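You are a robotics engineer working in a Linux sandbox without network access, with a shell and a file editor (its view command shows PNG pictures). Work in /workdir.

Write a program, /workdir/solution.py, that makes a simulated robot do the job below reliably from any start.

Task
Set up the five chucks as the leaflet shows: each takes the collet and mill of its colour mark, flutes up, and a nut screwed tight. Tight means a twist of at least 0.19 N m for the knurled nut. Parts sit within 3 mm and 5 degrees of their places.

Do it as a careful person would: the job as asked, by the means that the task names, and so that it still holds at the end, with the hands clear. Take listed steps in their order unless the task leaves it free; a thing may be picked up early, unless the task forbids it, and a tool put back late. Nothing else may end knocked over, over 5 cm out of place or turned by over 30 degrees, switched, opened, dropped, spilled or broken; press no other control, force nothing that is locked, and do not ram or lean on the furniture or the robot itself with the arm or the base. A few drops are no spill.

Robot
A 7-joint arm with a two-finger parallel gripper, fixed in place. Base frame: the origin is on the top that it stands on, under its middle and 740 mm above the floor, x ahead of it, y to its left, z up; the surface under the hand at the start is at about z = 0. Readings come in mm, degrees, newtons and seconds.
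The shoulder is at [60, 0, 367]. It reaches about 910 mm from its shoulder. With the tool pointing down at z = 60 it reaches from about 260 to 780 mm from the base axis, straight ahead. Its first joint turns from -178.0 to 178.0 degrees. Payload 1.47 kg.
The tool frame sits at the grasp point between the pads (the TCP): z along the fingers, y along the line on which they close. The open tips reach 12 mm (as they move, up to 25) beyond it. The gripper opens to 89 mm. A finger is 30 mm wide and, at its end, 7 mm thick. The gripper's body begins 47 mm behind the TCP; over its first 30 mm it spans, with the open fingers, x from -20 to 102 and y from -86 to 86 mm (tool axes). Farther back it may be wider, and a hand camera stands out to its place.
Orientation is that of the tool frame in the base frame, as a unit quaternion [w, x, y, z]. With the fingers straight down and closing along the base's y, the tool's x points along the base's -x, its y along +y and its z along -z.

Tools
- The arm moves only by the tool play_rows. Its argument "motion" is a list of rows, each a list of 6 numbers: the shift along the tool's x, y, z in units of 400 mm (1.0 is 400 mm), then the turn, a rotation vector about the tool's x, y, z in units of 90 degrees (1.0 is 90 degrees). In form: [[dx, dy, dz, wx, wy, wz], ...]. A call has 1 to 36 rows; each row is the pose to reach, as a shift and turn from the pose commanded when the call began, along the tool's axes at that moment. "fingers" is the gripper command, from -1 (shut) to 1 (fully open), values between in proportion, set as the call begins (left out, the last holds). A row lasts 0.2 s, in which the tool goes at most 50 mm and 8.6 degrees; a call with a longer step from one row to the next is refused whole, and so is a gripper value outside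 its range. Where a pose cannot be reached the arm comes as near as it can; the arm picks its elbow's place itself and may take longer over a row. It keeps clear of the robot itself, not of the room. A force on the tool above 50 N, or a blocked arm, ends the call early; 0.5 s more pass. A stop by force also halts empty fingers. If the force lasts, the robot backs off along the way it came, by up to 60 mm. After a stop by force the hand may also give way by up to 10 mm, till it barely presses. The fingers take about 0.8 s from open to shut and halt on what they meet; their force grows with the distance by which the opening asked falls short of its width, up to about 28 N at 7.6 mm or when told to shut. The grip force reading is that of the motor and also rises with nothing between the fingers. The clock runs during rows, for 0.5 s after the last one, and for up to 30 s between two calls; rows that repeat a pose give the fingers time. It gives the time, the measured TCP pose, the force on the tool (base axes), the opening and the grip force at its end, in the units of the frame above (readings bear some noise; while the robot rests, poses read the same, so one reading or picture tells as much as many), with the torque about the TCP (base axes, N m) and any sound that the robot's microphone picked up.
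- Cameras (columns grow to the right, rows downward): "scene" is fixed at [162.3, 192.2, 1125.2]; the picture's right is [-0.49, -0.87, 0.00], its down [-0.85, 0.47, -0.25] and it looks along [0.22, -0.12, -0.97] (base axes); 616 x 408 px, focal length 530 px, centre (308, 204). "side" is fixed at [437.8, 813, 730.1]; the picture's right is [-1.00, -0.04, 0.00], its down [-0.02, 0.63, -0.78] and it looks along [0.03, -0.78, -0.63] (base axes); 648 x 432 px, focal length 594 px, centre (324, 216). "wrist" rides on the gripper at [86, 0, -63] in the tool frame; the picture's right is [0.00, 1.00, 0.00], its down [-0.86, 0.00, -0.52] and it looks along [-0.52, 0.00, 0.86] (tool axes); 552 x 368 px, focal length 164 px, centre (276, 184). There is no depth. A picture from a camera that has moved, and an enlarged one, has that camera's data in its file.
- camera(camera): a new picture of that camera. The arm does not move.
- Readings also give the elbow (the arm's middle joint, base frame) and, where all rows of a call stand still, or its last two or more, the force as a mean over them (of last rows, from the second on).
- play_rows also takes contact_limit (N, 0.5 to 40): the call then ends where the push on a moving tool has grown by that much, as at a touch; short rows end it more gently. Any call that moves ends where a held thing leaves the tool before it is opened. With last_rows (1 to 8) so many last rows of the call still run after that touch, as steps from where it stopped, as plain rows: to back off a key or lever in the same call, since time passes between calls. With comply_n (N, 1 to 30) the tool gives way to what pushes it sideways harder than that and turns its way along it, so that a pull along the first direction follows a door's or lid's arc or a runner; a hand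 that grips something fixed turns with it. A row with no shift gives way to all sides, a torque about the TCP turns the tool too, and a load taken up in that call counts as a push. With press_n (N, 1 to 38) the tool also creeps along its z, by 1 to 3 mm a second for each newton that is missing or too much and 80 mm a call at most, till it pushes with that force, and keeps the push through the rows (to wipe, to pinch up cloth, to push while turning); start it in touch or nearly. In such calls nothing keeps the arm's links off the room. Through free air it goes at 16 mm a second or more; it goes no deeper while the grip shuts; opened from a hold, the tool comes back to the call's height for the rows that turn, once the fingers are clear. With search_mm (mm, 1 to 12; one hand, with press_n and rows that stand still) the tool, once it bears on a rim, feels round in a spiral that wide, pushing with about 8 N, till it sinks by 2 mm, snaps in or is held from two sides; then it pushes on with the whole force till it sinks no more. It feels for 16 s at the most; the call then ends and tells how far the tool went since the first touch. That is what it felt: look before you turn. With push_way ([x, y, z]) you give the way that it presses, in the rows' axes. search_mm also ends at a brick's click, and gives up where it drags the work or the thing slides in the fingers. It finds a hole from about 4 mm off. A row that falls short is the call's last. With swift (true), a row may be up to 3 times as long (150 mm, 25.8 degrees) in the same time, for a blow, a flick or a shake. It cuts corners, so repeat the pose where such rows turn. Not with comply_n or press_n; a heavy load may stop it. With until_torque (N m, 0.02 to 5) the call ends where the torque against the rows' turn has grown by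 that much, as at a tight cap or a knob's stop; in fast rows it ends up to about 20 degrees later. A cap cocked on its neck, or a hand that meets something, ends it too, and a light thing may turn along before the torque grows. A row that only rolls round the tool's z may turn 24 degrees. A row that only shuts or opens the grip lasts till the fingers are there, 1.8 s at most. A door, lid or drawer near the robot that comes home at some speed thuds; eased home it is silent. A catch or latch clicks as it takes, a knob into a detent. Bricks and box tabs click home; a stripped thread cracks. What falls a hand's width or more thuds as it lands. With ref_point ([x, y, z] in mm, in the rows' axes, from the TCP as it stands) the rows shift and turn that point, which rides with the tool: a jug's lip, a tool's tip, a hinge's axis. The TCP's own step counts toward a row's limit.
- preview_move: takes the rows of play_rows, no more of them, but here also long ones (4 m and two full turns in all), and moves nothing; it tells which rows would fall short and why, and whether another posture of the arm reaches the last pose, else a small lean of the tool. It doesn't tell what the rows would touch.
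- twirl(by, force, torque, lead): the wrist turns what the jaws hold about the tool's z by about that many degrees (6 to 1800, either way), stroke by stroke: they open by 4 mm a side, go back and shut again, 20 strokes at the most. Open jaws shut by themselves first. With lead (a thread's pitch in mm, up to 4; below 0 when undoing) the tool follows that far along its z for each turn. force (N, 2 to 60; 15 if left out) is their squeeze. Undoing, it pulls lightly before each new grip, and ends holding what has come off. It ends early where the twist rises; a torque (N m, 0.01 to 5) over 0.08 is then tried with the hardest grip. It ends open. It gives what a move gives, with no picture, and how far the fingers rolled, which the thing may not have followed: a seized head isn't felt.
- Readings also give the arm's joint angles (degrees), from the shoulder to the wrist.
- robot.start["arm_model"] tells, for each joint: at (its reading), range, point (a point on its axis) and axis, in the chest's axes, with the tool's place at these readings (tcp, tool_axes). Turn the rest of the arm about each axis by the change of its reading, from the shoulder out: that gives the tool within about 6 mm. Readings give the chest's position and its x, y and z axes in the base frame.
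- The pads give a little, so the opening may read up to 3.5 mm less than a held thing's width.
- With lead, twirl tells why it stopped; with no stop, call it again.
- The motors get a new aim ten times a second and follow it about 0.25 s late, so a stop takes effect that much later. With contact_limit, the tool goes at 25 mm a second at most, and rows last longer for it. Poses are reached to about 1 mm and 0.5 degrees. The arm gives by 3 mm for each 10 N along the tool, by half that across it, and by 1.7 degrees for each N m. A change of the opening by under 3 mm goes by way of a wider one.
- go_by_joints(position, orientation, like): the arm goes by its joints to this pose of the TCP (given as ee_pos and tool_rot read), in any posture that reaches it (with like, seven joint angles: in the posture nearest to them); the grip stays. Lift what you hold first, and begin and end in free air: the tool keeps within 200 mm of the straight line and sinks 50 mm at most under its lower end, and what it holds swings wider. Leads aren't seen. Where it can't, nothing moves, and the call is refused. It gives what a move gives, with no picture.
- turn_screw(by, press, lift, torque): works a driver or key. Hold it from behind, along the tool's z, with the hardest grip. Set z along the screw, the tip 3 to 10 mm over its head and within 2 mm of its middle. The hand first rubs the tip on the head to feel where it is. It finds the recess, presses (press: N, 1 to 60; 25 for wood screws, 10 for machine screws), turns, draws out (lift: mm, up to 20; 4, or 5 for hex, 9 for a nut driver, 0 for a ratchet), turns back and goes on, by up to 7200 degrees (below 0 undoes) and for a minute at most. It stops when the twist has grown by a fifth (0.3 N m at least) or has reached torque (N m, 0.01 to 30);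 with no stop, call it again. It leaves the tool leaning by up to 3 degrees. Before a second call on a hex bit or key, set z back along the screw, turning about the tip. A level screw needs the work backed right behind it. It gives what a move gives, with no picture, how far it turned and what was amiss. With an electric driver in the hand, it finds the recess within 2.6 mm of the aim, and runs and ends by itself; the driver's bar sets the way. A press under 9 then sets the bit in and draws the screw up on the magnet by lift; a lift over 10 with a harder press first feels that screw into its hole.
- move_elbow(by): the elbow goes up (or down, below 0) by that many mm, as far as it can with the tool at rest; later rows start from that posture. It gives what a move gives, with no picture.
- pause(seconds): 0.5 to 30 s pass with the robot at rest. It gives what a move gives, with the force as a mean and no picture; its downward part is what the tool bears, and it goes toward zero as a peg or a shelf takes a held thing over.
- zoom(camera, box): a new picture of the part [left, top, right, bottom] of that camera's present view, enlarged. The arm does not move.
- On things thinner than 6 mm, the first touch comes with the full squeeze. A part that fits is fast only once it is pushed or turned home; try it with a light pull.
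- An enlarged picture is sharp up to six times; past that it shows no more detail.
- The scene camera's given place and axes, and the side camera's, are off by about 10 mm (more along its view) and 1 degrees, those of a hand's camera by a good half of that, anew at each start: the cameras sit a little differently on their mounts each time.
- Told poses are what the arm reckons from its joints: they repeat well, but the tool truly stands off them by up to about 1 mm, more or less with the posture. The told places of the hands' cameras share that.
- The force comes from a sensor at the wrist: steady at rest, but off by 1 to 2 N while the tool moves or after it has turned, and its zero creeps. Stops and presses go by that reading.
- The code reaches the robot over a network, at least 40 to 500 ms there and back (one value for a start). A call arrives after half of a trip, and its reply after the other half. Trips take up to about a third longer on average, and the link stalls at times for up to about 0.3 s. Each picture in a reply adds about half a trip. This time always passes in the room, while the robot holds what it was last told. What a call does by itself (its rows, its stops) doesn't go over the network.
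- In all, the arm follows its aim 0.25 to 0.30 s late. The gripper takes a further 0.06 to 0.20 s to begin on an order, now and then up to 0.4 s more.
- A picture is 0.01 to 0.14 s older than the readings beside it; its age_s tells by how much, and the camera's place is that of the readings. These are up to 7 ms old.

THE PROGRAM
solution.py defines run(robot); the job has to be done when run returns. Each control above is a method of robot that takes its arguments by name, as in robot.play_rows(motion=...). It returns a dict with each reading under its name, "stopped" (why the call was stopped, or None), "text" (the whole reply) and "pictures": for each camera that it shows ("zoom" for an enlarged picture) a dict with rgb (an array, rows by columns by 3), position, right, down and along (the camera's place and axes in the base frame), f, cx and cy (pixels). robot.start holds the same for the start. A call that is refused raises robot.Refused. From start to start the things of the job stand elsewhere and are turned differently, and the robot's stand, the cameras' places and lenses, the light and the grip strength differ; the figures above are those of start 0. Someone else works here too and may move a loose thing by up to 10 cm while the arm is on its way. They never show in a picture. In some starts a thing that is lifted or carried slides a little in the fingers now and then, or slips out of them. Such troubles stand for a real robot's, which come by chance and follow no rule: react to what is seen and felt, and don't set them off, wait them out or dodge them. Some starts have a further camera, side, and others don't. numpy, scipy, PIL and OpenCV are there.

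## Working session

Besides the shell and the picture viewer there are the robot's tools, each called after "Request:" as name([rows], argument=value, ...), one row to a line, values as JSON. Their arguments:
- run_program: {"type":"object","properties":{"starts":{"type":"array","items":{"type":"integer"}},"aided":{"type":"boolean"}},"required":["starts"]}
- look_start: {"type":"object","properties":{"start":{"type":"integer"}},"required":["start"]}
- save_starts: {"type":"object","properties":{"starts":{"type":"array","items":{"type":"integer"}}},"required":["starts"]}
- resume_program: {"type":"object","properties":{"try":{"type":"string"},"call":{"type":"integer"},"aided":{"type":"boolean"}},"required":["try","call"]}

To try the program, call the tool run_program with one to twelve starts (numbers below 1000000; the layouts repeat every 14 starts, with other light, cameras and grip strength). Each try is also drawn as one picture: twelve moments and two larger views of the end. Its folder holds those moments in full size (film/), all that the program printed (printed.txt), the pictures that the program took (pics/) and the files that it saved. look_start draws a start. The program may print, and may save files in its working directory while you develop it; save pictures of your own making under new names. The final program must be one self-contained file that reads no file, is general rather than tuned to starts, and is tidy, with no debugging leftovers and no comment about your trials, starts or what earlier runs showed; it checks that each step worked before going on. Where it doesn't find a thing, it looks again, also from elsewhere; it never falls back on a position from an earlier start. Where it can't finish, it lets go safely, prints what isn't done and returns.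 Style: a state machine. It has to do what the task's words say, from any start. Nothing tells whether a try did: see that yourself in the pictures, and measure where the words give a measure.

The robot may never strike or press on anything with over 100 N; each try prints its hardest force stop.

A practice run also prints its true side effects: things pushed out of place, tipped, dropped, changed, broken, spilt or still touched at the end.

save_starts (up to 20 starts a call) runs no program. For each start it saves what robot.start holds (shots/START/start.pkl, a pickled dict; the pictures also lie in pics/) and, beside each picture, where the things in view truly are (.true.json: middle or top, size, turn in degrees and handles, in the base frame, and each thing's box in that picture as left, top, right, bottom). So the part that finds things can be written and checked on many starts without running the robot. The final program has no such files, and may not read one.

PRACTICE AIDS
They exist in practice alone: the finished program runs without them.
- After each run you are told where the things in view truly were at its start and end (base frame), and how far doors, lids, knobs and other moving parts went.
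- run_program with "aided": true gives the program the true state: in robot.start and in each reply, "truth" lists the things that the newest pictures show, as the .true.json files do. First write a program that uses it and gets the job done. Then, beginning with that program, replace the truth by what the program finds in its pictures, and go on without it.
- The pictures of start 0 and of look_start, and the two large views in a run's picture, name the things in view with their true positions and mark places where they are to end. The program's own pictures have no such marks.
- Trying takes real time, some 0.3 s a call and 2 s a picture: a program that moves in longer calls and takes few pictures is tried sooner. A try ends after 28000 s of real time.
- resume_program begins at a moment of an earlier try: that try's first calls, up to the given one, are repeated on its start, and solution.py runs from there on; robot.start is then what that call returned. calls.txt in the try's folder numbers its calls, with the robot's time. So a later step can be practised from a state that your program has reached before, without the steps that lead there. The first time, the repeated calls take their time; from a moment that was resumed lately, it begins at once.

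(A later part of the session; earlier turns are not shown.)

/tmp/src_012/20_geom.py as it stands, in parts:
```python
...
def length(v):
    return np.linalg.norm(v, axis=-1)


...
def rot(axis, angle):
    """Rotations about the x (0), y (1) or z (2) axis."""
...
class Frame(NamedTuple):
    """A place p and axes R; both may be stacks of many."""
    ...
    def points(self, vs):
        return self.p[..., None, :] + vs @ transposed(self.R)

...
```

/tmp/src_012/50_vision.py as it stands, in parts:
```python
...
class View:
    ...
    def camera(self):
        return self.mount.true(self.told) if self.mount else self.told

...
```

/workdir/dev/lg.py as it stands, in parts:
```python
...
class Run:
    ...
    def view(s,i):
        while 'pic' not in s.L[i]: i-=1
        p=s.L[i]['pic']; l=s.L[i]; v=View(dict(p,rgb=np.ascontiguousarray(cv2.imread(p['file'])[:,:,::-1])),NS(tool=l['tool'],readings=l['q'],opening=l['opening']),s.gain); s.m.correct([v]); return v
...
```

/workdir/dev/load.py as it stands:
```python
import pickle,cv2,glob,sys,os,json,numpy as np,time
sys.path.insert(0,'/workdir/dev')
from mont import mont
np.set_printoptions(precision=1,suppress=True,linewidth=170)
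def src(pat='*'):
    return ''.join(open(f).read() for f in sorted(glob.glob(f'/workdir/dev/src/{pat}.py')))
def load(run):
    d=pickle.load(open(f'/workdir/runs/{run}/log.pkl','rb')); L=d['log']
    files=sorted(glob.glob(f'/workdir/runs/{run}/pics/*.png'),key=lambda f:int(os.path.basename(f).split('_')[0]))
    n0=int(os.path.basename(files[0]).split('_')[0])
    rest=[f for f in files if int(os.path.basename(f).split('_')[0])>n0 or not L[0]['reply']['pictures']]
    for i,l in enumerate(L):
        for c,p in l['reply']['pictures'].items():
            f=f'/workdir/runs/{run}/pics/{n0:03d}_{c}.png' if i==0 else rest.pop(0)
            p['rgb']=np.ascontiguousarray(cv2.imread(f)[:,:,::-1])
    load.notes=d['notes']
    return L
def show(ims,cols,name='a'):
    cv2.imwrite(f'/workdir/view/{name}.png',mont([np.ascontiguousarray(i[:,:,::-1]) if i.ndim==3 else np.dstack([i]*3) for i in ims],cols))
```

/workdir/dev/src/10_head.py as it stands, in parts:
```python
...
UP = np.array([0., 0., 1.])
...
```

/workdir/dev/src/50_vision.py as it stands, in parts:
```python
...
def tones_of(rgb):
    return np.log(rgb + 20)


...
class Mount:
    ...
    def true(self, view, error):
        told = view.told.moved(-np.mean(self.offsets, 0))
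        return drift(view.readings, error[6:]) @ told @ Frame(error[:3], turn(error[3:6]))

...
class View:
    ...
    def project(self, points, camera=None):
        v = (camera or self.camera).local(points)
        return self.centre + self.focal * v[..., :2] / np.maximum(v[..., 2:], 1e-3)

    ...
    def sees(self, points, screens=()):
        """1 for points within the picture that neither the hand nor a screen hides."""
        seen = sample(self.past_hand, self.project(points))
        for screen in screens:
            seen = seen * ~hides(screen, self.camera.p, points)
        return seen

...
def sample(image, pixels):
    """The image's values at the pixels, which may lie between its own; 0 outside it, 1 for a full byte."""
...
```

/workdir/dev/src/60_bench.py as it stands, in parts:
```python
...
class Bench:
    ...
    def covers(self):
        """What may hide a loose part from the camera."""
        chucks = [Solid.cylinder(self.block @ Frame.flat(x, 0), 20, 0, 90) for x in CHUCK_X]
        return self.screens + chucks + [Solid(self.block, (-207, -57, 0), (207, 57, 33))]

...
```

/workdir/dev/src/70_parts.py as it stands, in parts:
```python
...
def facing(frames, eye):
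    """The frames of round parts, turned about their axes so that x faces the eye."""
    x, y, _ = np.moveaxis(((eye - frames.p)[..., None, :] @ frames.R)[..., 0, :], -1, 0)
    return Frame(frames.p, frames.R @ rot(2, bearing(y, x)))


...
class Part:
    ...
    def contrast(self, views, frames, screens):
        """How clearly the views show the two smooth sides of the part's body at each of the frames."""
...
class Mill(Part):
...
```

```bash
cd /workdir/dev && cat src/80_plan.py
```

```text
# ---------------------------------------------------------------- planning

LEANS = (0, -10, 10, -20, 20, -30, 30, -38, 38, -45, 45, -52, 52)
FINGER_ROOM = 12.
MOST_ROLL = 148.
# Ways out from a grasp, each as a shift and a step back along the fingers.
BACKWARD = [(0, 0, 0, 60)]
UPWARD = [(0, 0, 45, 30), (0, 0, 80, 0)]
SIDEWAYS = [(*way, 0) for way in circle(60, 25, 8)]


class Plan(NamedTuple):
    """A row of tool poses, and the posture in which to begin it."""
    cost: float
    path: list = None
    posture: np.ndarray = None
    stroke: float = 0.


class Transfer(NamedTuple):
    """How to pick a part up, and whether it is only to be parked for a better grip."""
    pick: Plan
    opening: float
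    parking: bool


NO_PLAN = Plan(np.inf)
cost_of = attrgetter("cost")


def posture_cost(q):
    swivel = np.sin(np.radians(q[..., 1])) * np.sin(np.radians(q[..., 2]))
    stretch = np.maximum(52 - q[..., 3], 0)
    cramp = np.maximum(25 - joint_margin(q), 0)
    return ((swivel / .4) ** 2 + (q[..., 2] / 80) ** 2 + (q[..., 4] / 60) ** 2 + (q[..., 6] / 110) ** 4
            + (stretch / 6) ** 2 + (cramp / 10) ** 2)


def usable(q):
    return (joint_margin(q) > 8) & (q[..., 3] > 38) & (np.abs(q[..., 2]) < 115)


def crowding(gaps, least, ample):
    """A cost that grows as a gap shrinks from ample, and is endless under least."""
    return np.where(gaps < least, np.inf, 4 * (np.maximum(ample - gaps, 0) / (ample - least)) ** 2)


def hand_cost(tools, spheres, solids):
    """For each option, how closely the hand passes the solids in any of its poses."""
    doubt = np.clip(-spheres[:, 2] - 72, 0, 6)
    centres = np.stack([tool.points(spheres[:, :3]) for tool in tools])
    middle = centres.mean((0, 1, 2))
    extent = length(centres - middle).max() + 60
    cost = np.zeros(centres.shape[1])
    for solid in solids:
        if solid.distance(middle) < extent:
            gaps = solid.distance(centres).min(0) - spheres[:, 3]
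            cost += np.where(gaps.min(1) < 1, np.inf, 2 * crowding((gaps - doubt).min(1), -5, 14))
    return cost


def choose(tools, costs, solids, stroke=0.):
    """The best of several rows of tool poses, with a posture that can follow it.

    tools lists, for each step, the poses of all options. With a stroke, the last
    joint must be free to turn on by that much at the last step.
    """
    options = np.flatnonzero(np.isfinite(costs))
    rolls = np.arange(-MOST_ROLL, MOST_ROLL - stroke, 1.5)
    last = tools[-1].pick(options)
    qs = postures(Frame(last.p[:, None], last.R[:, None]), rolls).reshape(-1, 7)
    options = np.repeat(options, 4 * len(rolls))
    kept = np.flatnonzero(usable(qs))
    kept = kept[link_frames(qs[kept])[3].p[:, 2] > 290]
    kept = kept[::len(kept) // 3000 * 2 + 1]
    options, chain = options[kept], [qs[kept]]
    for tool in tools[-2::-1]:
        chain.insert(0, nearest_posture(tool.pick(options), chain[0]))
    chain = np.stack(chain, 1)
    smooth = (length(np.diff(link_frames(chain)[3].p, axis=1)) < 170).all(1)
    cost = costs[options] + posture_cost(chain + np.eye(7)[6] * stroke / 2).max(1)
    order = np.flatnonzero(usable(chain).all(1) & smooth)
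    order = order[np.argsort(cost[order])]
    turning = np.outer(np.arange(30, stroke + 1, 30), np.eye(7)[6])
    best = NO_PLAN
    for i in range(0, len(order), 150):
        batch = order[i:i + 150]
        if cost[batch[0]] >= best.cost:
            break
        frames = link_frames(np.concatenate([chain[batch], chain[batch, -1:] + turning], 1))
        total = cost[batch] + crowding(self_gap(frames).min(1), 2, 25) + crowding(arm_gap(frames, solids).min(1), 10, 40)
        k = batch[total.argmin()]
        if total.min() < best.cost:
            best = Plan(total.min(), [tool.pick(options[k]) for tool in tools], chain[k, 0], stroke)
    return best


def round_about(frame, grip, pitch):
    """The tool's poses for a grip on a part at frame, all round the part's axis."""
    angles = np.arange(0, 360, pitch)
    return frame @ Frame(np.zeros((len(angles), 3)), rot(2, angles)) @ grip


def step_back(tools, grip):
    """A camera that looks down a standing part's axis is drawn back, to see the part's side too."""
    return tools.moved(-70 * unit(tools.z * [1, 1, 0]) * (np.minimum(grip.R[2, 0], tools.R[:, 2, :1]) > .25))


def lowest_tip(part, grip):
    """How far above a held part's foot the fingers end."""
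    return grip.points(grid((-15, 15), [0], [tip_reach(2 * part.radius)]))[:, 2].min()


def plan_pick(part, grip, solids, slack=0):
    """The path runs: look, hover, lifted, grasp. Slack lets the hand pass that much closer."""
    width = 2 * part.radius
    empty = np.r_[hand_spheres(width + FINGER_ROOM - slack), finger_spheres(width)]
    laden = hand_spheres(width, part.spheres(grip.inverse()) - [0, 0, 0, 3])
    for spheres in (empty, laden):
        spheres[spheres[:, 2] < -30, 3] -= slack
    if part.tilt() > LYING:  # the fingertips may brush the ground
        solids = [solid._replace(frame=solid.frame.moved(-3 * UP)) for solid in solids]
    grasps = round_about(facing(part.frame, part.frame.p + [1, 0, 1e3]), grip, 3.75)
    level = np.abs(grasps.R[:, 2, 1]) < (.05 if part.tilt() > LYING else .3) + slack / 10
    free = np.flatnonzero(level & np.isfinite(hand_cost([grasps], empty, solids)))
    lift = max(part.lift, part.entry + 8 - part.frame.p[2]) if part.on_chuck() else part.lift
    over = max(lift, part.height + 3 - lowest_tip(part, grip))
    best = NO_PLAN
    for extra, rise, exits in ((0, lift, BACKWARD), (1, lift, UPWARD), (3, over, SIDEWAYS)):
        if len(free) and extra + 4 < best.cost:
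            grasp, exits = grasps.pick(np.repeat(free, len(exits))), np.tile(exits, (len(free), 1))
            lifted = grasp.moved(UP * rise)
            passed = [lifted.moved(share * (exits[:, :3] - grasp.z * exits[:, 3:])) for share in (0, .3, .6, 1)]
            look = step_back(passed[-1], grip)
            costs = extra + hand_cost([look, grasp] + passed, empty, solids) + hand_cost(passed, laden, solids) / 4
            best = min(best, choose([look, passed[-1], lifted, grasp], costs, solids), key=cost_of)
    return best


def plan_place(part, grip, target, rise, solids, strokes=(0,)):
    """The path runs: look, hover, release."""
    release = round_about(target, grip, 7.5)
    hover = release.moved(UP * rise)
    look = step_back(hover, grip)
    width = 2 * part.radius
    spheres = np.r_[hand_spheres(width + FINGER_ROOM - 2), finger_spheres(width)]
    best = NO_PLAN
    for extra, stroke in enumerate(strokes):
        if extra < best.cost:
            poses = [look] + [release.moved(UP * rise * share) for share in (0, .3, .6, 1)]
            poses += [release @ Frame(UP * 4.5, rot(2, roll)) for roll in np.arange(0, stroke + 1, 7.5) if stroke]
            plan = choose([look, hover, release], extra + hand_cost(poses, spheres, solids), solids, stroke)
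            best = min(best, plan, key=cost_of)
    return best


def release_height(part, grip):
    """The height of a part's foot at which the fingers let go of it over a chuck."""
    return part.seat if part.kind == "nut" else max(part.seat, part.entry + 2.5 - lowest_tip(part, grip))


def plan_insert(part, grip, chuck, solids):
    foot = release_height(part, grip)
    if foot > part.entry - 8:
        return NO_PLAN
    strokes = (240, 180, 120, 90, 60) if part.kind == "nut" else (0,)
    return plan_place(part, grip, chuck.moved(UP * foot), part.entry + 22 - foot, solids, strokes)


def plan_park(part, grip, near, bench, solids):
    """A plan to stand or lay a part on a free spot of the mat, from which it is easy to pick up."""
    places = spots(bench.top, 20, 15).reshape(-1, 3)
    others = [solid for solid in solids if solid is not bench.top]
    room = np.min([distance_to(others, places), distance_to(others, places + UP * 90) - 20, bench.inset(places)], 0)
    cost = length(places - near) + 8 * np.maximum(90 - room, 0) + 5 * np.maximum(np.abs(reach_of(places) - 450) - 140, 0)
    parked = copy(part)
    upright = angle_between(-grip.z, UP) < 56 and lowest_tip(part, grip) > 1
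    tilt, yaws, lean, short = (0, [0], 0, 0) if upright else (part.flat, (180, 135, 225, 90, 270), -45, 15)
    for _ in range(8):
        place = places[np.where(room > 50, cost, np.inf).argmin()] * [1, 1, 0]
        for yaw in yaws:
            parked.frame = part.rest(tilt, azimuth_of(place) + yaw).moved(place)
            plan = plan_place(part, grip, parked.frame.moved(UP * short), 50, solids)
            if plan.path and plan_pick(parked, parked.grip(lean), solids).path:
                return plan
        cost[length(places - place) < 90] = np.inf
    return NO_PLAN


def grips(part):
    """The leans and heights at which a part may be gripped, each with a cost."""
    tilt = part.tilt()
    for higher, slope in product(part.shifts, LEANS):
        cost = 3.7 * np.sqrt(abs(higher))
        if tilt < LYING:
            yield slope, higher, cost + (slope / 18) ** 2 + 2 * bool(slope)
        else:
            yield from ((slope + lean, higher, cost + (slope / 40) ** 2) for lean in (-tilt, tilt) if abs(slope + lean) < 146)


def plan_transfer(part, bench, solids):
    """The best way to pick a part up such that it can also be set down; None if there is none."""
    chuck = bench.chuck(part.colour)
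    if part.kind == "nut" and not plan_insert(part, Nut(part.colour).grip(), chuck, solids).path:
        raise Trouble(f"the hand cannot get at the {part.colour} chuck")
    options = [(cost + 12, lean, higher, True) for lean, higher, cost in grips(part)]
    options += [(cost, lean, higher, False) for lean, higher, cost in grips(part)
                if (lean == 0 and part.tilt() < ASKEW if part.kind == "nut" else abs(lean) < 62)]
    for slack in (0, 3, 6):
        best, least, picks = None, np.inf, {}
        for cost, lean, higher, parking in sorted(options):
            if cost >= least:
                break
            grip = part.grip(lean, higher)
            pick = picks[lean, higher] = picks.get((lean, higher)) or plan_pick(part, grip, solids, slack)
            if cost + pick.cost < least and not (parking and best and not best.parking and part.kind != "nut"):
                place = plan_park(part, grip, part.frame.p, bench, solids) if parking else plan_insert(part, grip, chuck, solids)
                if place.path:
                    best, least = Transfer(pick, 2 * part.radius + FINGER_ROOM - slack, parking), cost + pick.cost
                    note("option", lean, higher, slack, parking, least)
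        if best:
            return best
    return None


def plan_nudge(part, solids):
    """A plan to roll a part out of a tight spot with the shut fingers. The path runs: hover, touch, end."""
    tilt = np.radians(part.tilt())
    over_mark = min(part.radius / (np.sin(tilt) + 1e-6), part.height - part.mark if np.cos(tilt) > .7 else np.inf,
                    part.mark if np.cos(tilt) < -.7 else np.inf)
    heading, roll, _ = grid(bearing(*part.frame.z[1::-1]) + np.arange(0, 360, 30), (0, 180), [0]).T
    ways, axes = rot(2, heading)[..., 0], rot(2, heading + roll) @ rot(0, 180)
    touch = part.frame.point(UP * part.mark) + UP * (over_mark + tip_reach(0)) + ways * max(16.2 - part.radius, 0)
    path = [Frame(touch + shift, axes) for shift in (UP * 50 + ways * 10, 0, ways * 30)]
    free = gap(part.frame.moved(ways * 25 + UP * 4), part.shape, solids) > 1
    costs = hand_cost([tool.moved(ways * 4) for tool in path], hand_spheres(0), solids)
    return choose(path, np.where(free, costs + 30 * np.abs(ways @ part.frame.z), np.inf), solids)


def plan_look(points, distance, slants, headings, rolls, solids, screens):
    """A plan to aim the camera at the points, past the screens.

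    Its line of sight is off the vertical by one of the slants, toward one of the
    headings; the camera's side of the hand is turned to one of the rolls.
    """
    slant, heading, roll = grid(slants, headings, rolls).T
    axes = rot(2, heading) @ rot(1, -slant) @ rot(2, roll - heading) @ rot(1, -20) @ rot(0, 180)
    tools = Frame(points.mean(0) - axes @ (WRIST_CAMERA.p + distance * rot(1, -20)[:, 2]), axes)
    eyes = tools.point(WRIST_CAMERA.p)[:, None]
    hidden = np.any([hides(screen, eyes, points) for screen in screens], 0).mean(1)
    costs = crowding(gap(tools, hand_spheres(WIDE), solids), 25, 60) + np.where(hidden > .7, np.inf, 20 * hidden)
    costs += ((slant - slants[0]) / 10) ** 2 + ((heading - headings[0]) / 25) ** 2 + ((roll - rolls[0]) / 20) ** 2
    return choose([tools], costs, solids)
```

```bash
cd /workdir/dev && cat src/40_motion.py | sed -n '60,179p'; cat ed.py mk.sh hook.py; cat x3.py x4.py
```

```text
                return ways[-1]
        return None

    def straighten(self, stops):
        for k in range(len(stops) - 1, 1, -1):
            if self.joined(stops[0], stops[k]):
                return stops[:1] + self.straighten(stops[k:])
        return stops[:1] + self.straighten(stops[1:]) if stops else []

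    def find(self):
        if self.joined(self.start, self.goal):
            return [self.start, self.goal]
        ways_out, ways_in = [[self.start]], [[self.goal]]
        for stop in self.stopovers():
            out, back = self.extend(ways_out, stop), self.extend(ways_in, stop)
            if out and back:
                return self.straighten(out + back[-2::-1])
        raise NoWay("there is no clear route")


def short_legs(a, b):
    """Splits a joint move until the tool stays near the straight line on each leg."""
    place = tool_at(np.linspace(a, b, 11)).p
    stray = length(place - np.linspace(place[0], place[-1], 11)).max()
    sink = min(place[0, 2], place[-1, 2]) - place[:, 2].min()
    if stray < 140 and sink < 30:
        return [b]
    return short_legs(a, (a + b) / 2) + short_legs((a + b) / 2, b)


class Arm:
    """The robot's controls, with the latest readings and the commanded pose."""

    def __init__(self, robot):
        self.robot = robot
        self.joint_errors = np.zeros(7)
        self.read(robot.start)
        self.aim = self.tool

    def read(self, reply):
        self.reply = reply
        axes = Rotation.from_quat(np.roll(reply["tool_rot"], -1)).as_matrix()
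        self.told = Frame(np.array(reply["ee_pos"], float), axes)
        self.readings = np.array(reply["joint angles"], float)
        self.tool = drift(self.readings, self.joint_errors) @ self.told
        self.q = self.readings + self.joint_errors
        self.opening = reply["opening"]
        self.force = np.array(reply.get("mean force", reply["force"]), float)
        self.torque = np.array(reply["wrist_torque"], float)

    def call(self, control, goal, **arguments):
        """Runs a control that is to end at goal, and tells whether it got there."""
        try:
            self.read(getattr(self.robot, control)(**arguments))
        except self.robot.Refused as refusal:
            raise NoWay(f"{control} was refused: {refusal}") from None
        halted = self.reply["stopped"] or any(word in self.reply["text"] for word in ("stopped", "out of reach"))
        arrived = not halted and length(self.tool.p - goal.p) < 6
        self.aim = goal if arrived else self.tool
        return arrived

    def line(self, goal, step=35., turn_step=8., opening=None, **options):
        """Moves the tool straight to goal, by at most step and turn_step a row."""
        change = self.aim.inverse() @ goal
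        shift, twist = change.p, turn_of(change.R)
        count = int(np.clip(np.ceil(max(length(shift) / step, length(twist) / turn_step)), 1, 36))
        rows = np.outer(np.arange(1, count + 1) / count, np.r_[shift / 400, twist / 90])
        if opening is not None:
            options["fingers"] = float(np.clip(opening / 44.4 - 1, -1, 1))
        return self.call("play_rows", goal, motion=rows.tolist(), **options)

    def move(self, goal, **options):
        if not self.line(goal, **options):
            raise Trouble("a move through free air ended early")

    def roll(self, angle, step, lead=0., **options):
        """Turns the tool about its z, advancing by lead a turn; gives how far it turned."""
        start, joint = self.aim, self.q[6]
        shares = np.linspace(0, 1, int(np.ceil(abs(angle) / step)) + 1)[1:]
        goal = start @ Frame(UP * lead * angle / 360, rot(2, angle))
        rows = np.outer(shares, [0, 0, lead * angle / 360 / 400, 0, 0, angle / 90])
        if not self.call("play_rows", goal, motion=rows.tolist(), **options):
            x, y, _ = self.tool.R[:, 0] @ start.R
            angle = self.q[6] - joint + wrap(bearing(y, x) - self.q[6] + joint)
            self.aim = start @ Frame(UP * lead * angle / 360, rot(2, angle))
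        return angle

    def grip(self, opening):
        self.line(self.aim, opening=opening)

    def feel_down(self, width):
        """Presses down and feels round in a spiral until what is held sinks in."""
        self.call("play_rows", self.aim, motion=[[0] * 6] * 10, press_n=5, search_mm=min(width, 8),
                  push_way=(-UP @ self.aim.R).tolist())
        self.aim = self.tool

    def rest(self):
        self.call("pause", self.aim, seconds=.5)

    def go_by_joints(self, start, goal):
        """Goes from one posture to the next; a move that is refused is made in halves, and at last by rows."""
        told = tool_at(goal - self.joint_errors)
        quaternion = np.roll(Rotation.from_matrix(told.R).as_quat(), 1)
        try:
            return self.call("go_by_joints", tool_at(goal), position=told.p.tolist(),
                             orientation=quaternion.tolist(), like=goal.tolist())
        except NoWay:
            if np.abs(goal - start).max() < 12:
                return self.line(tool_at(goal))
            return self.go_by_joints(start, (start + goal) / 2) and self.go_by_joints((start + goal) / 2, goal)

    def travel(self, goal, space):
        """Goes to the posture goal, clear of everything in space."""
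        stops = Router(space, self.q, goal).find()
        for a, b in zip(stops, stops[1:]):
            for q in short_legs(a, b):
                if not self.go_by_joints(self.q, q):
                    raise Trouble("a move by the joints ended early")


import glob
def path(f): return glob.glob(f"/workdir/dev/src/{f}*.py")[0] if isinstance(f,int) else f
def sub(f,a,b):
    f=path(f); s=open(f).read(); assert s.count(a)==1,(f,a,s.count(a)); open(f,'w').write(s.replace(a,b))
def between(f,a,b,new):
    f=path(f); s=open(f).read(); assert s.count(a)==1,(f,a,s.count(a)); i=s.index(a); j=s.index(b,i+1) if b else len(s); open(f,'w').write(s[:i]+new+s[j:])
#!/bin/bash
cd /workdir/dev; cat src/*.py rec.py "$@" > ../solution.py; python -c "
import ast;ast.parse(open('/workdir/solution.py').read())"; wc -l ../solution.py


# ---- development only: lets parts fall to practise the recovery
DROP = dict(collet=.25, mill=.45, nut=.4)
_Job = Job
class Job(_Job):
    def __init__(self, robot):
        super().__init__(robot)
        self.rng = np.random.default_rng(int(np.asarray(robot.start['pictures']['wrist']['rgb']).sum()))
        self.doomed = {part for part in self.parts if self.rng.random() < DROP[part.kind]}
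    def bring(self, plan):
        if self.part in self.doomed and plan.path is not None:
            self.doomed.remove(self.part)
            arm = self.arm
            space = Space(self.things(), self.bench.walls() + self.bench.headroom(), hand_spheres(arm.opening, self.part.spheres(self.held)))
            stops = Router(space, arm.q, plan.posture).find()
            qs = np.concatenate([np.linspace(a, b, 30) for a, b in zip(stops, stops[1:])])
            k = int(np.clip(self.rng.uniform(-.3, 1.3), 0, 1) * (len(qs) - 1))
            if k: self.go(qs[k])
            way = unit(tool_at(qs[min(k + 1, len(qs) - 1)]).p - tool_at(qs[k]).p)
            if k == len(qs) - 1: arm.move(plan.path[1].moved(self.rng.normal(0, 5, 3)))
            note('drop', str(self.part), arm.tool.p, k / len(qs))
            arm.line(arm.aim.moved(way * 50), step=17, opening=2 * self.part.radius + 20)
            arm.rest(); arm.rest()
            arm.grip(0)
            raise Trouble(f"the {self.part} has left the fingers (on purpose)")
        super().bring(plan)
# re-runs every close look of a run and compares with the truth -> /tmp/ex_<run>.pkl
from y1 import *
s=sys.argv[1]; R=Run(s)
try: B=pickle.load(open(f'/tmp/B_{s}.pkl','rb'))
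except Exception:
    import lg
    B=bench_of(R); B.add_rack_step([x[2].p for x in R.notes('found')[0][2] if x[0]=='mill' and x[2]])
    for c in (Bench,Frame,Solid): c.__module__='lg'
    pickle.dump(B,open(f'/tmp/B_{s}.pkl','wb'))
out=[]; seen=[]
for n in R.notes('examine'):
    if len(n)<9: continue
    i,_,kind,col,_,_,_,near,nv=n; p=dict(collet=Collet,mill=Mill,nut=Nut)[kind](col)
    idx=[k for k in range(i) if 'pic' in R.L[k]][-nv:]
    key=np.r_[near,hash((kind,col if kind!='nut' else 0))%1000*100]
    if sum(length(key-o)<12 for o in seen)>=1: continue
    seen.append(key)
    T=[t for k in idx for t in R.L[k]['reply']['truth'] if kind in t['name'] and (kind=='nut' or t['name'].startswith(col))]
    del NOTES[:]; t0=time.time(); V=[R.view(k) for k in idx]
    fr,su=p.examine(V,near,B.solids()+STAND,B.covers())
    t=min(T,key=lambda t:length(fr.point(UP*p.height/2)-t['centre']),default=None)
    out.append(dict(s=s,i=i,idx=idx,kind=kind,col=col,near=near,fr=(fr.p,fr.R),su=su,t=t,dt=time.time()-t0,
        e=t and length(fr.point(UP*p.height/2)-t['centre']),de=t and abs(angle_between(fr.z,UP)-t['tilt']),dn=min([length(near-t['centre']) for t in T],default=999),
        g=[m[3:] for m in NOTES if m[1]=='guess' and m[2] is fr][0]))
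pickle.dump(out,open(f'/tmp/ex_{s}.pkl','wb'))
from lg import *
D=sum((pickle.load(open(f,'rb')) for f in sorted(glob.glob('/tmp/ex_*.pkl'))),[])
for kind in ('collet','mill','nut'):
    K=[d for d in D if d['kind']==kind]; ok=[d for d in K if d['t'] and d['e']<4 and d['de']<8]; bad=[d for d in K if not any(d is o for o in ok)]
    print(kind,len(ok),'ok',np.sort([d['su'] for d in ok]).round(2).tolist(),'\n  bad',np.sort([d['su'] for d in bad])[-8:].round(2).tolist(),len(bad),'dt %.1f'%np.mean([d['dt'] for d in K]))
    for d in [d for d in ok if d['su']<float(sys.argv[1])]+[d for d in bad if d['su']>.6 or d['dn']<60]:
        print('   ',d['s'],d['i'],d['col'],'su %.2f'%d['su'],np.round(d['g'],2).tolist(),'dn %d'%d['dn'],d['t'] and ('e %.1f'%d['e'],int(d['de']),d['t']['centre'],d['t']['tilt']))
```

```bash
cd /workdir/dev && cat src/50_vision.py; cat y1.py lg.py x5.py par.sh; ls /tmp/ex_* /tmp/B_*; ls ../ ../runs 2>/dev/null | head -50
```

```text
# ------------------------------------------------------------------ vision

WRIST_CAMERA = Frame(np.array([86., 0., -63.4]), rot(1, -31.15) @ rot(2, 90))
MAT_COLOUR = np.array([88, 110, 90], np.float32)
ANY = (-2, -1, 998, 999)
# In a picture balanced on the mat: the hue, how far from it a shade is full and where it
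# has faded, then saturation and value, each as: begins, full, still full, faded.
SHADES = {
    "red": (0, 9, 16, (.3, .5, 2, 3), (20, 40, 998, 999)),
    "yellow": (52, 8, 16, (.3, .5, 2, 3), (25, 150, 998, 999)),
    "green": (119, 15, 25, (.29, .44, 2, 3), (14, 28, 998, 999)),
    "blue": (228, 14, 24, (.3, .5, 2, 3), (20, 40, 998, 999)),
    "white": (0, 180, 181, (-2, -1, .13, .17), (115, 140, 998, 999)),
    "pale": (0, 180, 181, (-2, -1, .1, .15), (55, 150, 998, 999)),
    "cream": (38, 15, 25, (-2, -1, .27, .35), (55, 150, 998, 999)),
    "wood": (25, 9, 12, (.2, .3, 2, 3), (20, 30, 998, 999)),
    "mat": (126, 25, 38, (.1, .15, .33, .41), (24, 36, 998, 999)),
    "black": (0, 180, 181, ANY, (-2, -1, 22, 36)),
    "grey": (0, 180, 181, (-2, -1, .1, .16), (-2, -1, 110, 140)),
    "slate": (245, 60, 80, (-2, -1, .3, .4), (-2, -1, 70, 100)),
}
DARK = "black grey slate"


def shade_of(colour):
    return "pale cream" if colour == "white" else colour


def tones_of(rgb):
    return np.log(rgb + 20)


def mat_pixels(rgb):
    r, g, b = np.moveaxis(rgb + 1, -1, 0)
    green = 2 * g / (r + b)
    return (g > 40) & (green > 1.12) & (green < 1.45) & (g > 1.04 * np.maximum(r, b))


class Mount:
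    """Corrects the wrist camera's told poses.

    error holds the camera's shift and turn on the hand, then the errors of the joints' readings.
    """
    SPREAD = np.repeat([6, .7, .12], [3, 3, 7])

    def __init__(self):
        self.error = np.zeros(len(self.SPREAD))
        self.offsets = []

    def compare(self, camera, tool):
        self.offsets.append(camera.p - tool.point(WRIST_CAMERA.p))

    def on_hand(self):
        return WRIST_CAMERA @ Frame(self.error[:3], turn(self.error[3:6]))

    def true(self, view, error):
        told = view.told.moved(-np.mean(self.offsets, 0))
        return drift(view.readings, error[6:]) @ told @ Frame(error[:3], turn(error[3:6]))

    def correct(self, views):
        for view in views:
            view.camera = self.true(view, self.error)
            view.tool = view.camera @ self.on_hand().inverse()


class View:
    """A picture, balanced on the mat's colour, with the camera that took it; that may ride on an arm."""

    def __init__(self, picture, arm=None, gain=1.):
        u, _, vt = np.linalg.svd(np.c_[picture["right"], picture["down"], picture["along"]])
        self.camera = self.told = Frame(np.array(picture["position"], float), u @ vt)
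        self.focal, self.centre = picture["f"], np.array([picture["cx"], picture["cy"]]) - .5
        self.tool, self.readings, self.opening = (arm.tool, arm.readings, arm.opening) if arm else (None,) * 3
        self.raw, self.gain, self.masks = np.asarray(picture["rgb"], np.uint8), 1., {}
        mat = self.rgb[mat_pixels(self.rgb)]
        self.gain = MAT_COLOUR / np.median(mat, 0) if mat.size > .12 * self.raw.size else gain

    @property
    def rgb(self):
        return cv2.GaussianBlur(np.float32(self.raw), (0, 0), .7) * np.float32(self.gain)

    def project(self, points, camera=None):
        v = (camera or self.camera).local(points)
        return self.centre + self.focal * v[..., :2] / np.maximum(v[..., 2:], 1e-3)

    def on_level(self, pixels, z):
        """Where the rays through these pixels meet the height z."""
        camera, slope = self.camera, (pixels - self.centre) / self.focal
        rays = slope @ camera.R[:, :2].T + camera.z
        return camera.p + rays * (z - camera.p[2]) / np.minimum(rays[..., 2:], -1e-3)

    def mask(self, shades):
        """How fully each pixel has one of the shades, which are named in one string; in bytes."""
        if shades not in self.masks:
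            hue, saturation, value = cv2.split(cv2.cvtColor(self.rgb, cv2.COLOR_RGB2HSV))
            mask = np.zeros(hue.shape, np.float32)
            for middle, full, faded, saturations, values in (SHADES[name] for name in shades.split()):
                share = (np.interp(np.abs(wrap(hue - middle)), (full, faded), (1, 0))
                         * np.interp(saturation, saturations, (0, 1, 1, 0)) * np.interp(value, values, (0, 1, 1, 0)))
                np.maximum(mask, share, out=mask)
            self.masks[shades] = np.uint8(255 * mask + .5)
        return self.masks[shades]

    @cached_property
    def past_hand(self):
        """A mask of where the hand does not fill the picture."""
        free = np.full(self.raw.shape[:2], 255, np.uint8)
        if self.tool:
            half, tip = self.opening / 2, tip_reach(self.opening)
            pieces = [grid((-24, 24), (-56, 56), (-44, -75))]
            for side in (np.ones(2), -np.ones(2)):
                root = grid((-17, 17), side * (half, half + 17), (tip - 11, tip - 40))
                pieces += [grid((-16, 16), side * (half - .5, half + 8.5), (tip + 1.5, tip - 40)), root,
                           np.r_[root[1::2], grid((-20, 20), side * (10, 66 + half / 2), (-48, -75))]]
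            for piece in pieces:
                self.blot(free, self.tool.points(piece))
        return free

    def blot(self, image, points):
        """Clears an image of this view's size within the outline of the points."""
        if (self.camera.local(points)[:, 2] > 0).any():
            corners = np.clip(self.project(points), -2e4, 2e4)
            cv2.fillConvexPoly(image, cv2.convexHull(corners.astype(np.int32)), 0)

    def change(self, former):
        """How fully each pixel differs from a former view that was taken from the same place."""
        pixels = former.project(self.on_level(np.indices(self.raw.shape[1::-1]).T, 20))
        low, high = (sample(bound(tones_of(former.rgb), np.ones((3, 3))), pixels) for bound in (cv2.erode, cv2.dilate))
        tones = tones_of(self.rgb)
        tones -= np.median(tones - (low + high) / 2, (0, 1))
        change = np.interp(np.maximum(low - tones, tones - high).max(-1), (.12, .3), (0, 1))
        return np.float32(change * (sample(former.past_hand, pixels) > .99))

    def sees(self, points, screens=()):
        """1 for points within the picture that neither the hand nor a screen hides."""
        seen = sample(self.past_hand, self.project(points))
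        for screen in screens:
            seen = seen * ~hides(screen, self.camera.p, points)
        return seen

    def shows(self, shades, points):
        return sample(self.mask(shades), self.project(points))


class Eyes:
    """Takes pictures with the wrist camera."""

    def __init__(self, arm):
        self.arm, self.mount, self.gain = arm, Mount(), 1.
        self.lens = self.view(arm.robot.start["pictures"]["wrist"])
        self.size = np.array(self.lens.raw.shape[1::-1])

    def view(self, picture):
        view = View(picture, self.arm, self.gain)
        self.mount.compare(view.told, self.arm.told)
        self.mount.correct([view])
        return view

    def whole(self):
        view = self.view(self.arm.robot.camera(camera="wrist")["pictures"]["wrist"])
        self.gain = view.gain
        return view

    def zoom(self, middle, share):
        """The part of the picture round middle that is this share of it wide and high."""
        middle = np.clip(middle, share / 2, 1 - share / 2)
        box = np.r_[(middle - share / 2) * self.size, (middle + share / 2) * self.size]
        return self.view(self.arm.robot.zoom(camera="wrist", box=[round(v) for v in box.tolist()])["pictures"]["zoom"])

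    def on(self, points, margin=0.):
        """As large a picture as takes in these points, with a margin round them."""
        points = (points[:, None] + circle(margin, 0, 8)).reshape(-1, 3)
        camera = self.arm.tool @ self.mount.on_hand()
        places = np.clip(self.lens.project(points, camera) / self.size, 0, 1)
        return self.zoom((places.min(0) + places.max(0)) / 2, max(np.ptp(places, axis=0).max(), 1 / 6))


def sample(image, pixels):
    """The image's values at the pixels, which may lie between its own; 0 outside it, 1 for a full byte."""
    flat = np.clip(pixels.reshape(-1, 2), -9, 9999).astype(np.float32)
    sheet = np.pad(flat, ((0, -len(flat) % 1024), (0, 0))).reshape(-1, 1024, 2)
    values = cv2.remap(image, sheet, None, cv2.INTER_LINEAR).reshape((-1,) + image.shape[2:])
    values = values[:len(flat)].reshape(pixels.shape[:-1] + image.shape[2:])
    return values / np.float32(255) if image.dtype == np.uint8 else values


def hides(solid, eye, points):
    """Whether the box round a solid lies between the eye and the points."""
    start = solid.frame.local(eye)
    ray = solid.frame.local(points) - start + 1e-9
    enter, leave = 0., 1.
    for k in range(3):
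        a, b = ((bound[k] - start[..., k]) / ray[..., k] for bound in (solid.low, solid.high))
        enter, leave = np.maximum(enter, np.minimum(a, b)), np.minimum(leave, np.maximum(a, b))
    return enter < leave


def votes(views, shades, points, screens=()):
    """For each shade and point, the share of the views of the point that show the shade."""
    shown, seen = 0., .2
    for view in views:
        pixels, in_sight = view.project(points), view.sees(points, screens)
        shown = shown + in_sight * np.array([sample(view.mask(shade), pixels) for shade in shades])
        seen = seen + in_sight
    return shown / seen


def flat_frames(poses):
    return Frame(np.c_[poses[:, :2], np.zeros(len(poses))], rot(2, poses[:, 2]))


def match(views, pattern, frames, screens=()):
    """How well a pattern, a list of shades, points and weight, fits at each frame."""
    return sum(weight * votes(views, [shades], frames.points(points), screens)[0].mean(-1)
               for shades, points, weight in pattern)


def search(score, poses, steps, keep=30, rounds=7):
    """Narrows poses (x, y, yaw) down to the best frame; gives it with its score."""
    moves = grid(*[(-1, 0, 1)] * 3) * steps
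    for k in range(rounds):
        scores = np.concatenate([score(flat_frames(poses[i:i + 2000])) for i in range(0, len(poses), 2000)])
        best = poses[np.argsort(-scores)[:keep]]
        poses = np.unique((best[:, None] + moves * .55 ** (k + 1)).reshape(-1, 3).round(3), axis=0)
    return Frame.flat(*best[0]), scores.max()


def blobs(view, shades, z, least, most):
    """The middles, at height z, of the patches of these shades whose area is in range."""
    mask = (view.mask(shades) & view.past_hand) // 255
    _, _, stats, middles = cv2.connectedComponentsWithStats(mask)
    places = view.on_level(middles[1:], z)
    areas = stats[1:, cv2.CC_STAT_AREA] * (view.camera.local(places)[:, 2] / view.focal) ** 2
    return places[(areas > least) & (areas < most)]


class Edge(NamedTuple):
    """Points along a thing's edge, points just inside them, and the inside's shade.

    The shade may also be "lighter", "darker" or "any".
    """
    points: np.ndarray
    along: np.ndarray
    inside: np.ndarray
    shade: str


def trace(view, frame, edge, reach, screens):
    """Finds an edge in a view within reach mm: gives pixels, normals and which hold."""
    points = frame.points(edge.points)
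    pixels = view.project(points)
    normals = unit(view.project(frame.points(edge.points + .2 * edge.along)) - pixels)[:, ::-1] * [1, -1]
    inward = view.project(frame.points(edge.inside)) - pixels
    normals *= np.where((normals * inward).sum(1) > 0, -1, 1)[:, None]
    scale = view.focal / max(view.camera.local(points.mean(0))[2], 40)
    span = np.ceil(max(reach * scale, 2)) + 3
    offsets = np.arange(-span, span + .1, .5)
    probes = pixels[:, None] + offsets[:, None] * normals[:, None]
    rgb = sample(view.rgb, probes)
    if edge.shade in ("lighter", "darker", "any"):
        level = np.log(rgb.max(-1) + 12) * (-1 if edge.shade == "darker" else 1)
    else:
        level = sample(view.mask(edge.shade), probes)
    step = level[:, :-10] - level[:, 10:]
    step = np.clip(np.abs(step) if edge.shade == "any" else step, 0, 1)
    slope = length(rgb[:, 7:-3] - rgb[:, 3:-7])
    free = sample(view.past_hand, probes) > .99
    strength = slope * step * (free[:, :-10] & free[:, 10:])
    rows = np.arange(len(pixels))
    best = np.clip((strength * (1 - .4 * np.abs(offsets[5:-5]) / span)).argmax(1), 1, strength.shape[1] - 2)
    before, peak, after = (slope[rows, best + k] for k in (-1, 0, 1))
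    shift = offsets[best + 5] + .5 * np.clip(.5 * (after - before) / np.maximum(2 * peak - before - after, 1e-3), -1, 1)
    seen = view.sees(points, screens) > .99
    return pixels + shift[:, None] * normals, normals, seen, seen & (strength[rows, best] > .6), scale


def align(start, spread, sightings, reaches, screens=()):
    """Adjusts parameters, from start and within about spread of zero, until edges fit.

    sightings(parameters) lists view, camera, frame and a maker of edges. Gives the
    parameters and the share of the edge points in sight that fit.
    """
    values = np.array(start, float)
    for reach in reaches:
        traced = [[(edge.points, *trace(view, frame, edge, reach, screens)) for edge in edges()]
                  for view, _, frame, edges in sightings(values)]

        def misses(trial):
            return np.concatenate([((view.project(frame.points(points), camera) - pixels) * normals).sum(1)[found]
                                   for (view, camera, frame, _), lines in zip(sightings(trial), traced)
                                   for points, pixels, normals, _, found, _ in lines])

        lines = sum(traced, [])
        scale = np.mean([line[-1] for line in lines])
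        soft = max(.7, reach * scale / 4)

        def residuals(trial):
            miss = misses(trial) / soft
            return np.r_[np.sign(miss) * np.sqrt(np.log1p(miss ** 2)), trial / spread]

        values = least_squares(residuals, values, x_scale=spread, max_nfev=12, method="trf").x
    in_sight = sum(line[3].sum() for line in lines)
    least = .25 * max(sum(len(line[0]) for line in lines) for lines in traced)
    return values, (np.abs(misses(values)) < max(1., .35 * scale)).sum() / max(in_sight, least)


from lg import *
def bench_of(R):
    S=R.notes('state'); i1=[n[0] for n in S if n[2]=='MAP'][0]
    return Bench([R.view(k) for k in range(i1) if R.L[k]['name']=='camera'],[R.view(k) for k in range(i1) if R.L[k]['name']=='zoom'])
if __name__=='__main__':
  for s in sys.argv[1:]:
    R=Run(s); B=bench_of(R); pickle.dump(None,open('/tmp/z','wb'))
    c=B.chuck('white'); p=Nut('white'); g=p.grip(); sol=B.solids()+STAND+B.walls()
    rel=round_about(c.moved(UP*85),g,7.5)
    print(s,c.p.round(),reach_of(c.p).round())
    for z in (0,40,91):
        t=rel.moved(UP*z)
        rolls=np.arange(-148,148,3.)
        qs=postures(Frame(t.p[:,None],t.R[:,None]),rolls).reshape(48,-1,7)
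        out=[]
        for k in range(0,48,2):
            q=qs[k][usable(qs[k])]; q=q[link_frames(q)[3].p[:,2]>290]
            out.append(int(self_gap(link_frames(q)).max()) if len(q) else None)
        print(z,out)
    print('x heading',[int(bearing(*rel.R[k,1::-1,0])) for k in range(0,48,2)])
    print([ (n[0],n[2][0] if n[2] else None) for n in R.notes('place')][-7:])
from load import *
exec(src())
from types import SimpleNamespace as NS
def thaw(x):
    if isinstance(x,dict) and 'F' in x: return Frame(*x['F'])
    if isinstance(x,list): return [thaw(y) for y in x]
    return x
def toolof(r): return Frame(np.array(r['ee_pos']),Rotation.from_quat(np.roll(r['tool_rot'],-1)).as_matrix())
class Run:
    def __init__(s,name):
        s.name=name=name if '_start' in name else name.replace('_','_start')
        d=pickle.load(open(f'/workdir/runs/{name}/log.pkl','rb')); s.L=d['log']; s.N=thaw(d['notes']); s.m=Mount()
        files=sorted(glob.glob(f'/workdir/runs/{name}/pics/*.png'),key=lambda f:int(os.path.basename(f).split('_')[0]))
        n0=int(os.path.basename(files[0]).split('_')[0]); rest=[f for f in files if int(os.path.basename(f).split('_')[0])>n0 or not s.L[0]['reply']['pictures']]
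        for i,l in enumerate(s.L):
            r=l['reply']
            if 'ee_pos' in r: tool,o,q=toolof(r),r['opening'],np.array(r['joint angles'])
            l['tool'],l['opening'],l['q']=tool,o,q
            for c,p in r['pictures'].items():
                p['file']=f'/workdir/runs/{name}/pics/{n0:03d}_{c}.png' if i==0 else rest.pop(0)
                if c=='wrist' or l['kw'].get('camera')=='wrist': s.m.compare(Frame(np.array(p['position'])),tool); l['pic']=p
        for n in s.notes('mount'): s.m.error=np.r_[n[2],np.zeros(7)][:13]
        if os.path.exists(f'/tmp/cal_{name}.pkl'): s.m.error,s.block=thaw(list(pickle.load(open(f'/tmp/cal_{name}.pkl','rb'))))
        s.bias=np.mean(s.m.offsets,0); s.gain=1.
        W=[i for i,l in enumerate(s.L) if l['name']=='camera' and 'pic' in l][:7]
        if W: s.gain=np.median([s.view(i).gain*np.ones(3) for i in W],0)
    def notes(s,*k): return [n for n in s.N if n[1] in k]
    def view(s,i):
        while 'pic' not in s.L[i]: i-=1
        p=s.L[i]['pic']; l=s.L[i]; v=View(dict(p,rgb=np.ascontiguousarray(cv2.imread(p['file'])[:,:,::-1])),NS(tool=l['tool'],readings=l['q'],opening=l['opening']),s.gain); s.m.correct([v]); return v
    def brief(s,i):
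        l=s.L[i]; r=l['reply']; kw={k:(np.round(v,1).tolist() if k in('like','position') else v) for k,v in l['kw'].items() if k not in('motion','orientation','camera','position')}
        if 'motion' in l['kw']: kw['m']=(len(l['kw']['motion']),(np.array(l['kw']['motion'][-1])*[400,400,400,90,90,90]).round(1).tolist())
        x=[t[:90] for t in r.get('text','').split('\n') if any(w in t for w in('stop','reach','sound','went','hear'))]
        return ' '.join(map(str,[i,l['name'],kw,'->',r.get('refused','')]+([r['ee_pos'],'F',r['force'],'o',r['opening'],l['q'].round()] if 'ee_pos' in r else [])+x))
def draw(v,solids,im=None,col=(255,0,255)):
    im=v.rgb.clip(0,255).astype(np.uint8) if im is None else im
    for s in solids:
        if s.round:
            for z in (s.low[2],s.high[2]): cv2.polylines(im,[np.int32(np.clip(v.project(s.frame.points(circle(s.high[0],z))),-5e3,5e3)*16)],True,col,1,cv2.LINE_AA,4)
        else:
            P=grid(*zip(s.low,s.high)); u=np.int32(np.clip(v.project(s.frame.points(P)),-5e3,5e3)*16)
            for i in range(8):
                for j in range(i):
                    if (P[i]!=P[j]).sum()==1: cv2.line(im,tuple(u[i]),tuple(u[j]),col,1,cv2.LINE_AA,4)
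    return im
if __name__=='__main__':
    R=Run(sys.argv[1])
    if len(sys.argv)>2:
        for i in range(int(sys.argv[2]),int(sys.argv[3])):
            for n in R.notes('state','trouble'):
                if n[0]==i: print('  #',n[1:])
            print(R.brief(i))
    else:
        for n in R.notes('trouble'): print(n)
from lg import *
ims=[]
for a in sys.argv[1:]:
    s,i=a.split('@'); R=Run(s); d=[d for d in pickle.load(open(f'/tmp/ex_{s}.pkl','rb')) if d['i']==int(i)][0]
    p=dict(collet=Collet,mill=Mill,nut=Nut)[d['kind']](d['col']); p.frame=Frame(*d['fr'])
    for k in (d['idx']*3)[:3]: ims.append(cv2.resize(draw(R.view(k),[p.solid()]),(450,300),interpolation=cv2.INTER_AREA))
show(ims,3)
#!/bin/bash
# usage: par.sh script.py args...  (splits args over 2 cpus)
s=$1; shift; export OMP_NUM_THREADS=1 OPENBLAS_NUM_THREADS=1
rm -f /tmp/par_*.txt
printf "%s\n" "$@" | xargs -P2 -I{} sh -c "python $s {} > /tmp/par_{}.txt 2>&1"
for a in "$@"; do if grep -q Traceback /tmp/par_$a.txt; then echo "FAIL $a"; tail -7 /tmp/par_$a.txt | cut -c1-200; break; fi; sed 's/np.float64//g;s/np.float32//g;s/array//g' /tmp/par_$a.txt; done
/tmp/B_013_124.pkl
/tmp/B_014_126.pkl
/tmp/B_014_128.pkl
/tmp/B_014_131.pkl
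/tmp/B_014_135.pkl
/tmp/B_014_137.pkl
/tmp/ex_013_124.pkl
/tmp/ex_014_126.pkl
/tmp/ex_014_128.pkl
/tmp/ex_014_131.pkl
/tmp/ex_014_135.pkl
/tmp/ex_014_137.pkl
../:
dev
pics
runs
shots
solution.py
start0
view

../runs:
002_start0
003_start0
004_start0
004_start12
004_start2
004_start8
005_start2
006_start7
007_start16
007_start2
007_start30
008_start0
008_start1
008_start10
008_start12
008_start13
008_start2
008_start3
008_start4
008_start5
008_start6
008_start8
008_start9
009_start2
009_start7
010_start13
010_start2
010_start3
010_start4
010_start7
010_start8
011_start101
011_start102
011_start106
011_start111
012_start112
012_start113
012_start114
012_start117
```

```bash
cd /workdir/dev && cat > x7.py <<'E'
from lg import *
def rough(p,views,fr,screens):
    r=p.radius; n=12
    zs=np.linspace(8,min(p.height-p.mark-2,30),n)
    lines=np.array([[[[r*np.cos(a),r*np.sin(a),p.mark+s*z] for z in zs] for a in (-.6,0,.6)] for s in (1,-1)])
    total,seen=0.,.1
    for v in views:
        pts=facing(fr,v.camera.p).points(lines.reshape(-1,3))
        t=tones_of(sample(v.rgb,v.project(pts))).reshape(lines.shape)
        a,b=np.median(length(np.diff(t,axis=-2)),(-1,-2))
        w=v.sees(pts.mean(0),screens)
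        total+=w*(a-b)/(a+b+.05); seen+=w
    return total/seen
for f in sorted(glob.glob('/tmp/ex_*.pkl')):
    D=[d for d in pickle.load(open(f,'rb')) if d['kind']=='mill' and d['su']>.8]
    if not D: continue
    R=Run(D[0]['s']); B=pickle.load(open(f"/tmp/B_{D[0]['s']}.pkl",'rb'))
    for d in D:
        p=Mill(d['col']); fr=Frame(*d['fr']); V=[R.view(k) for k in d['idx']]
        fl=fr@Frame(UP*p.mark,rot(0,180))@Frame(-UP*p.mark)
        print(d['s'],d['i'],d['col'],'su %.2f e %.1f tilt %d'%(d['su'],d['e'],d['t']['tilt']),'con %.2f %.2f'%(p.contrast(V,fr,B.covers()),p.contrast(V,fl,B.covers())),'rough %.2f'%rough(p,V,fr,B.covers()))
E
python x7.py; python - <<'E'
import json,glob
T=set()
for f in glob.glob('/workdir/shots/*/pics/*scene.true.json'):
    d=json.load(open(f)); d=d if isinstance(d,list) else d.get('things',d)
    for t in d:
        if any(k in t['name'] for k in('mill','collet','nut')): T.add((t['name'].split()[-1] if 'nut' not in t['name'] else 'nut',t.get('tilt')))
print(T)
E
```

```text
014_126 594 yellow su 1.18 e 0.7 tilt 90 con 0.54 0.05 rough 0.79
014_128 250 yellow su 1.23 e 0.7 tilt 90 con 0.51 -0.12 rough 0.72
014_131 661 yellow su 1.26 e 2.5 tilt 0 con 0.49 0.14 rough 0.47
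014_135 350 green su 1.03 e 1.1 tilt 90 con 0.13 -0.11 rough 0.72
014_135 480 yellow su 1.18 e 0.9 tilt 90 con 0.48 0.03 rough 0.65
014_137 367 green su 1.14 e 0.9 tilt 90 con 0.30 0.02 rough 0.64
014_137 422 white su 1.06 e 1.0 tilt 90 con 0.15 0.00 rough 0.60
014_137 431 white su 0.97 e 1.0 tilt 90 con 0.18 0.00 rough 0.62
014_137 454 yellow su 1.13 e 0.6 tilt 90 con 0.50 -0.04 rough 0.57
{('nut', 16), ('nut', 0), ('mill', 0), ('nut', 12), ('collet', 0), ('nut', 11), ('nut', 1), ('nut', 14)}
```

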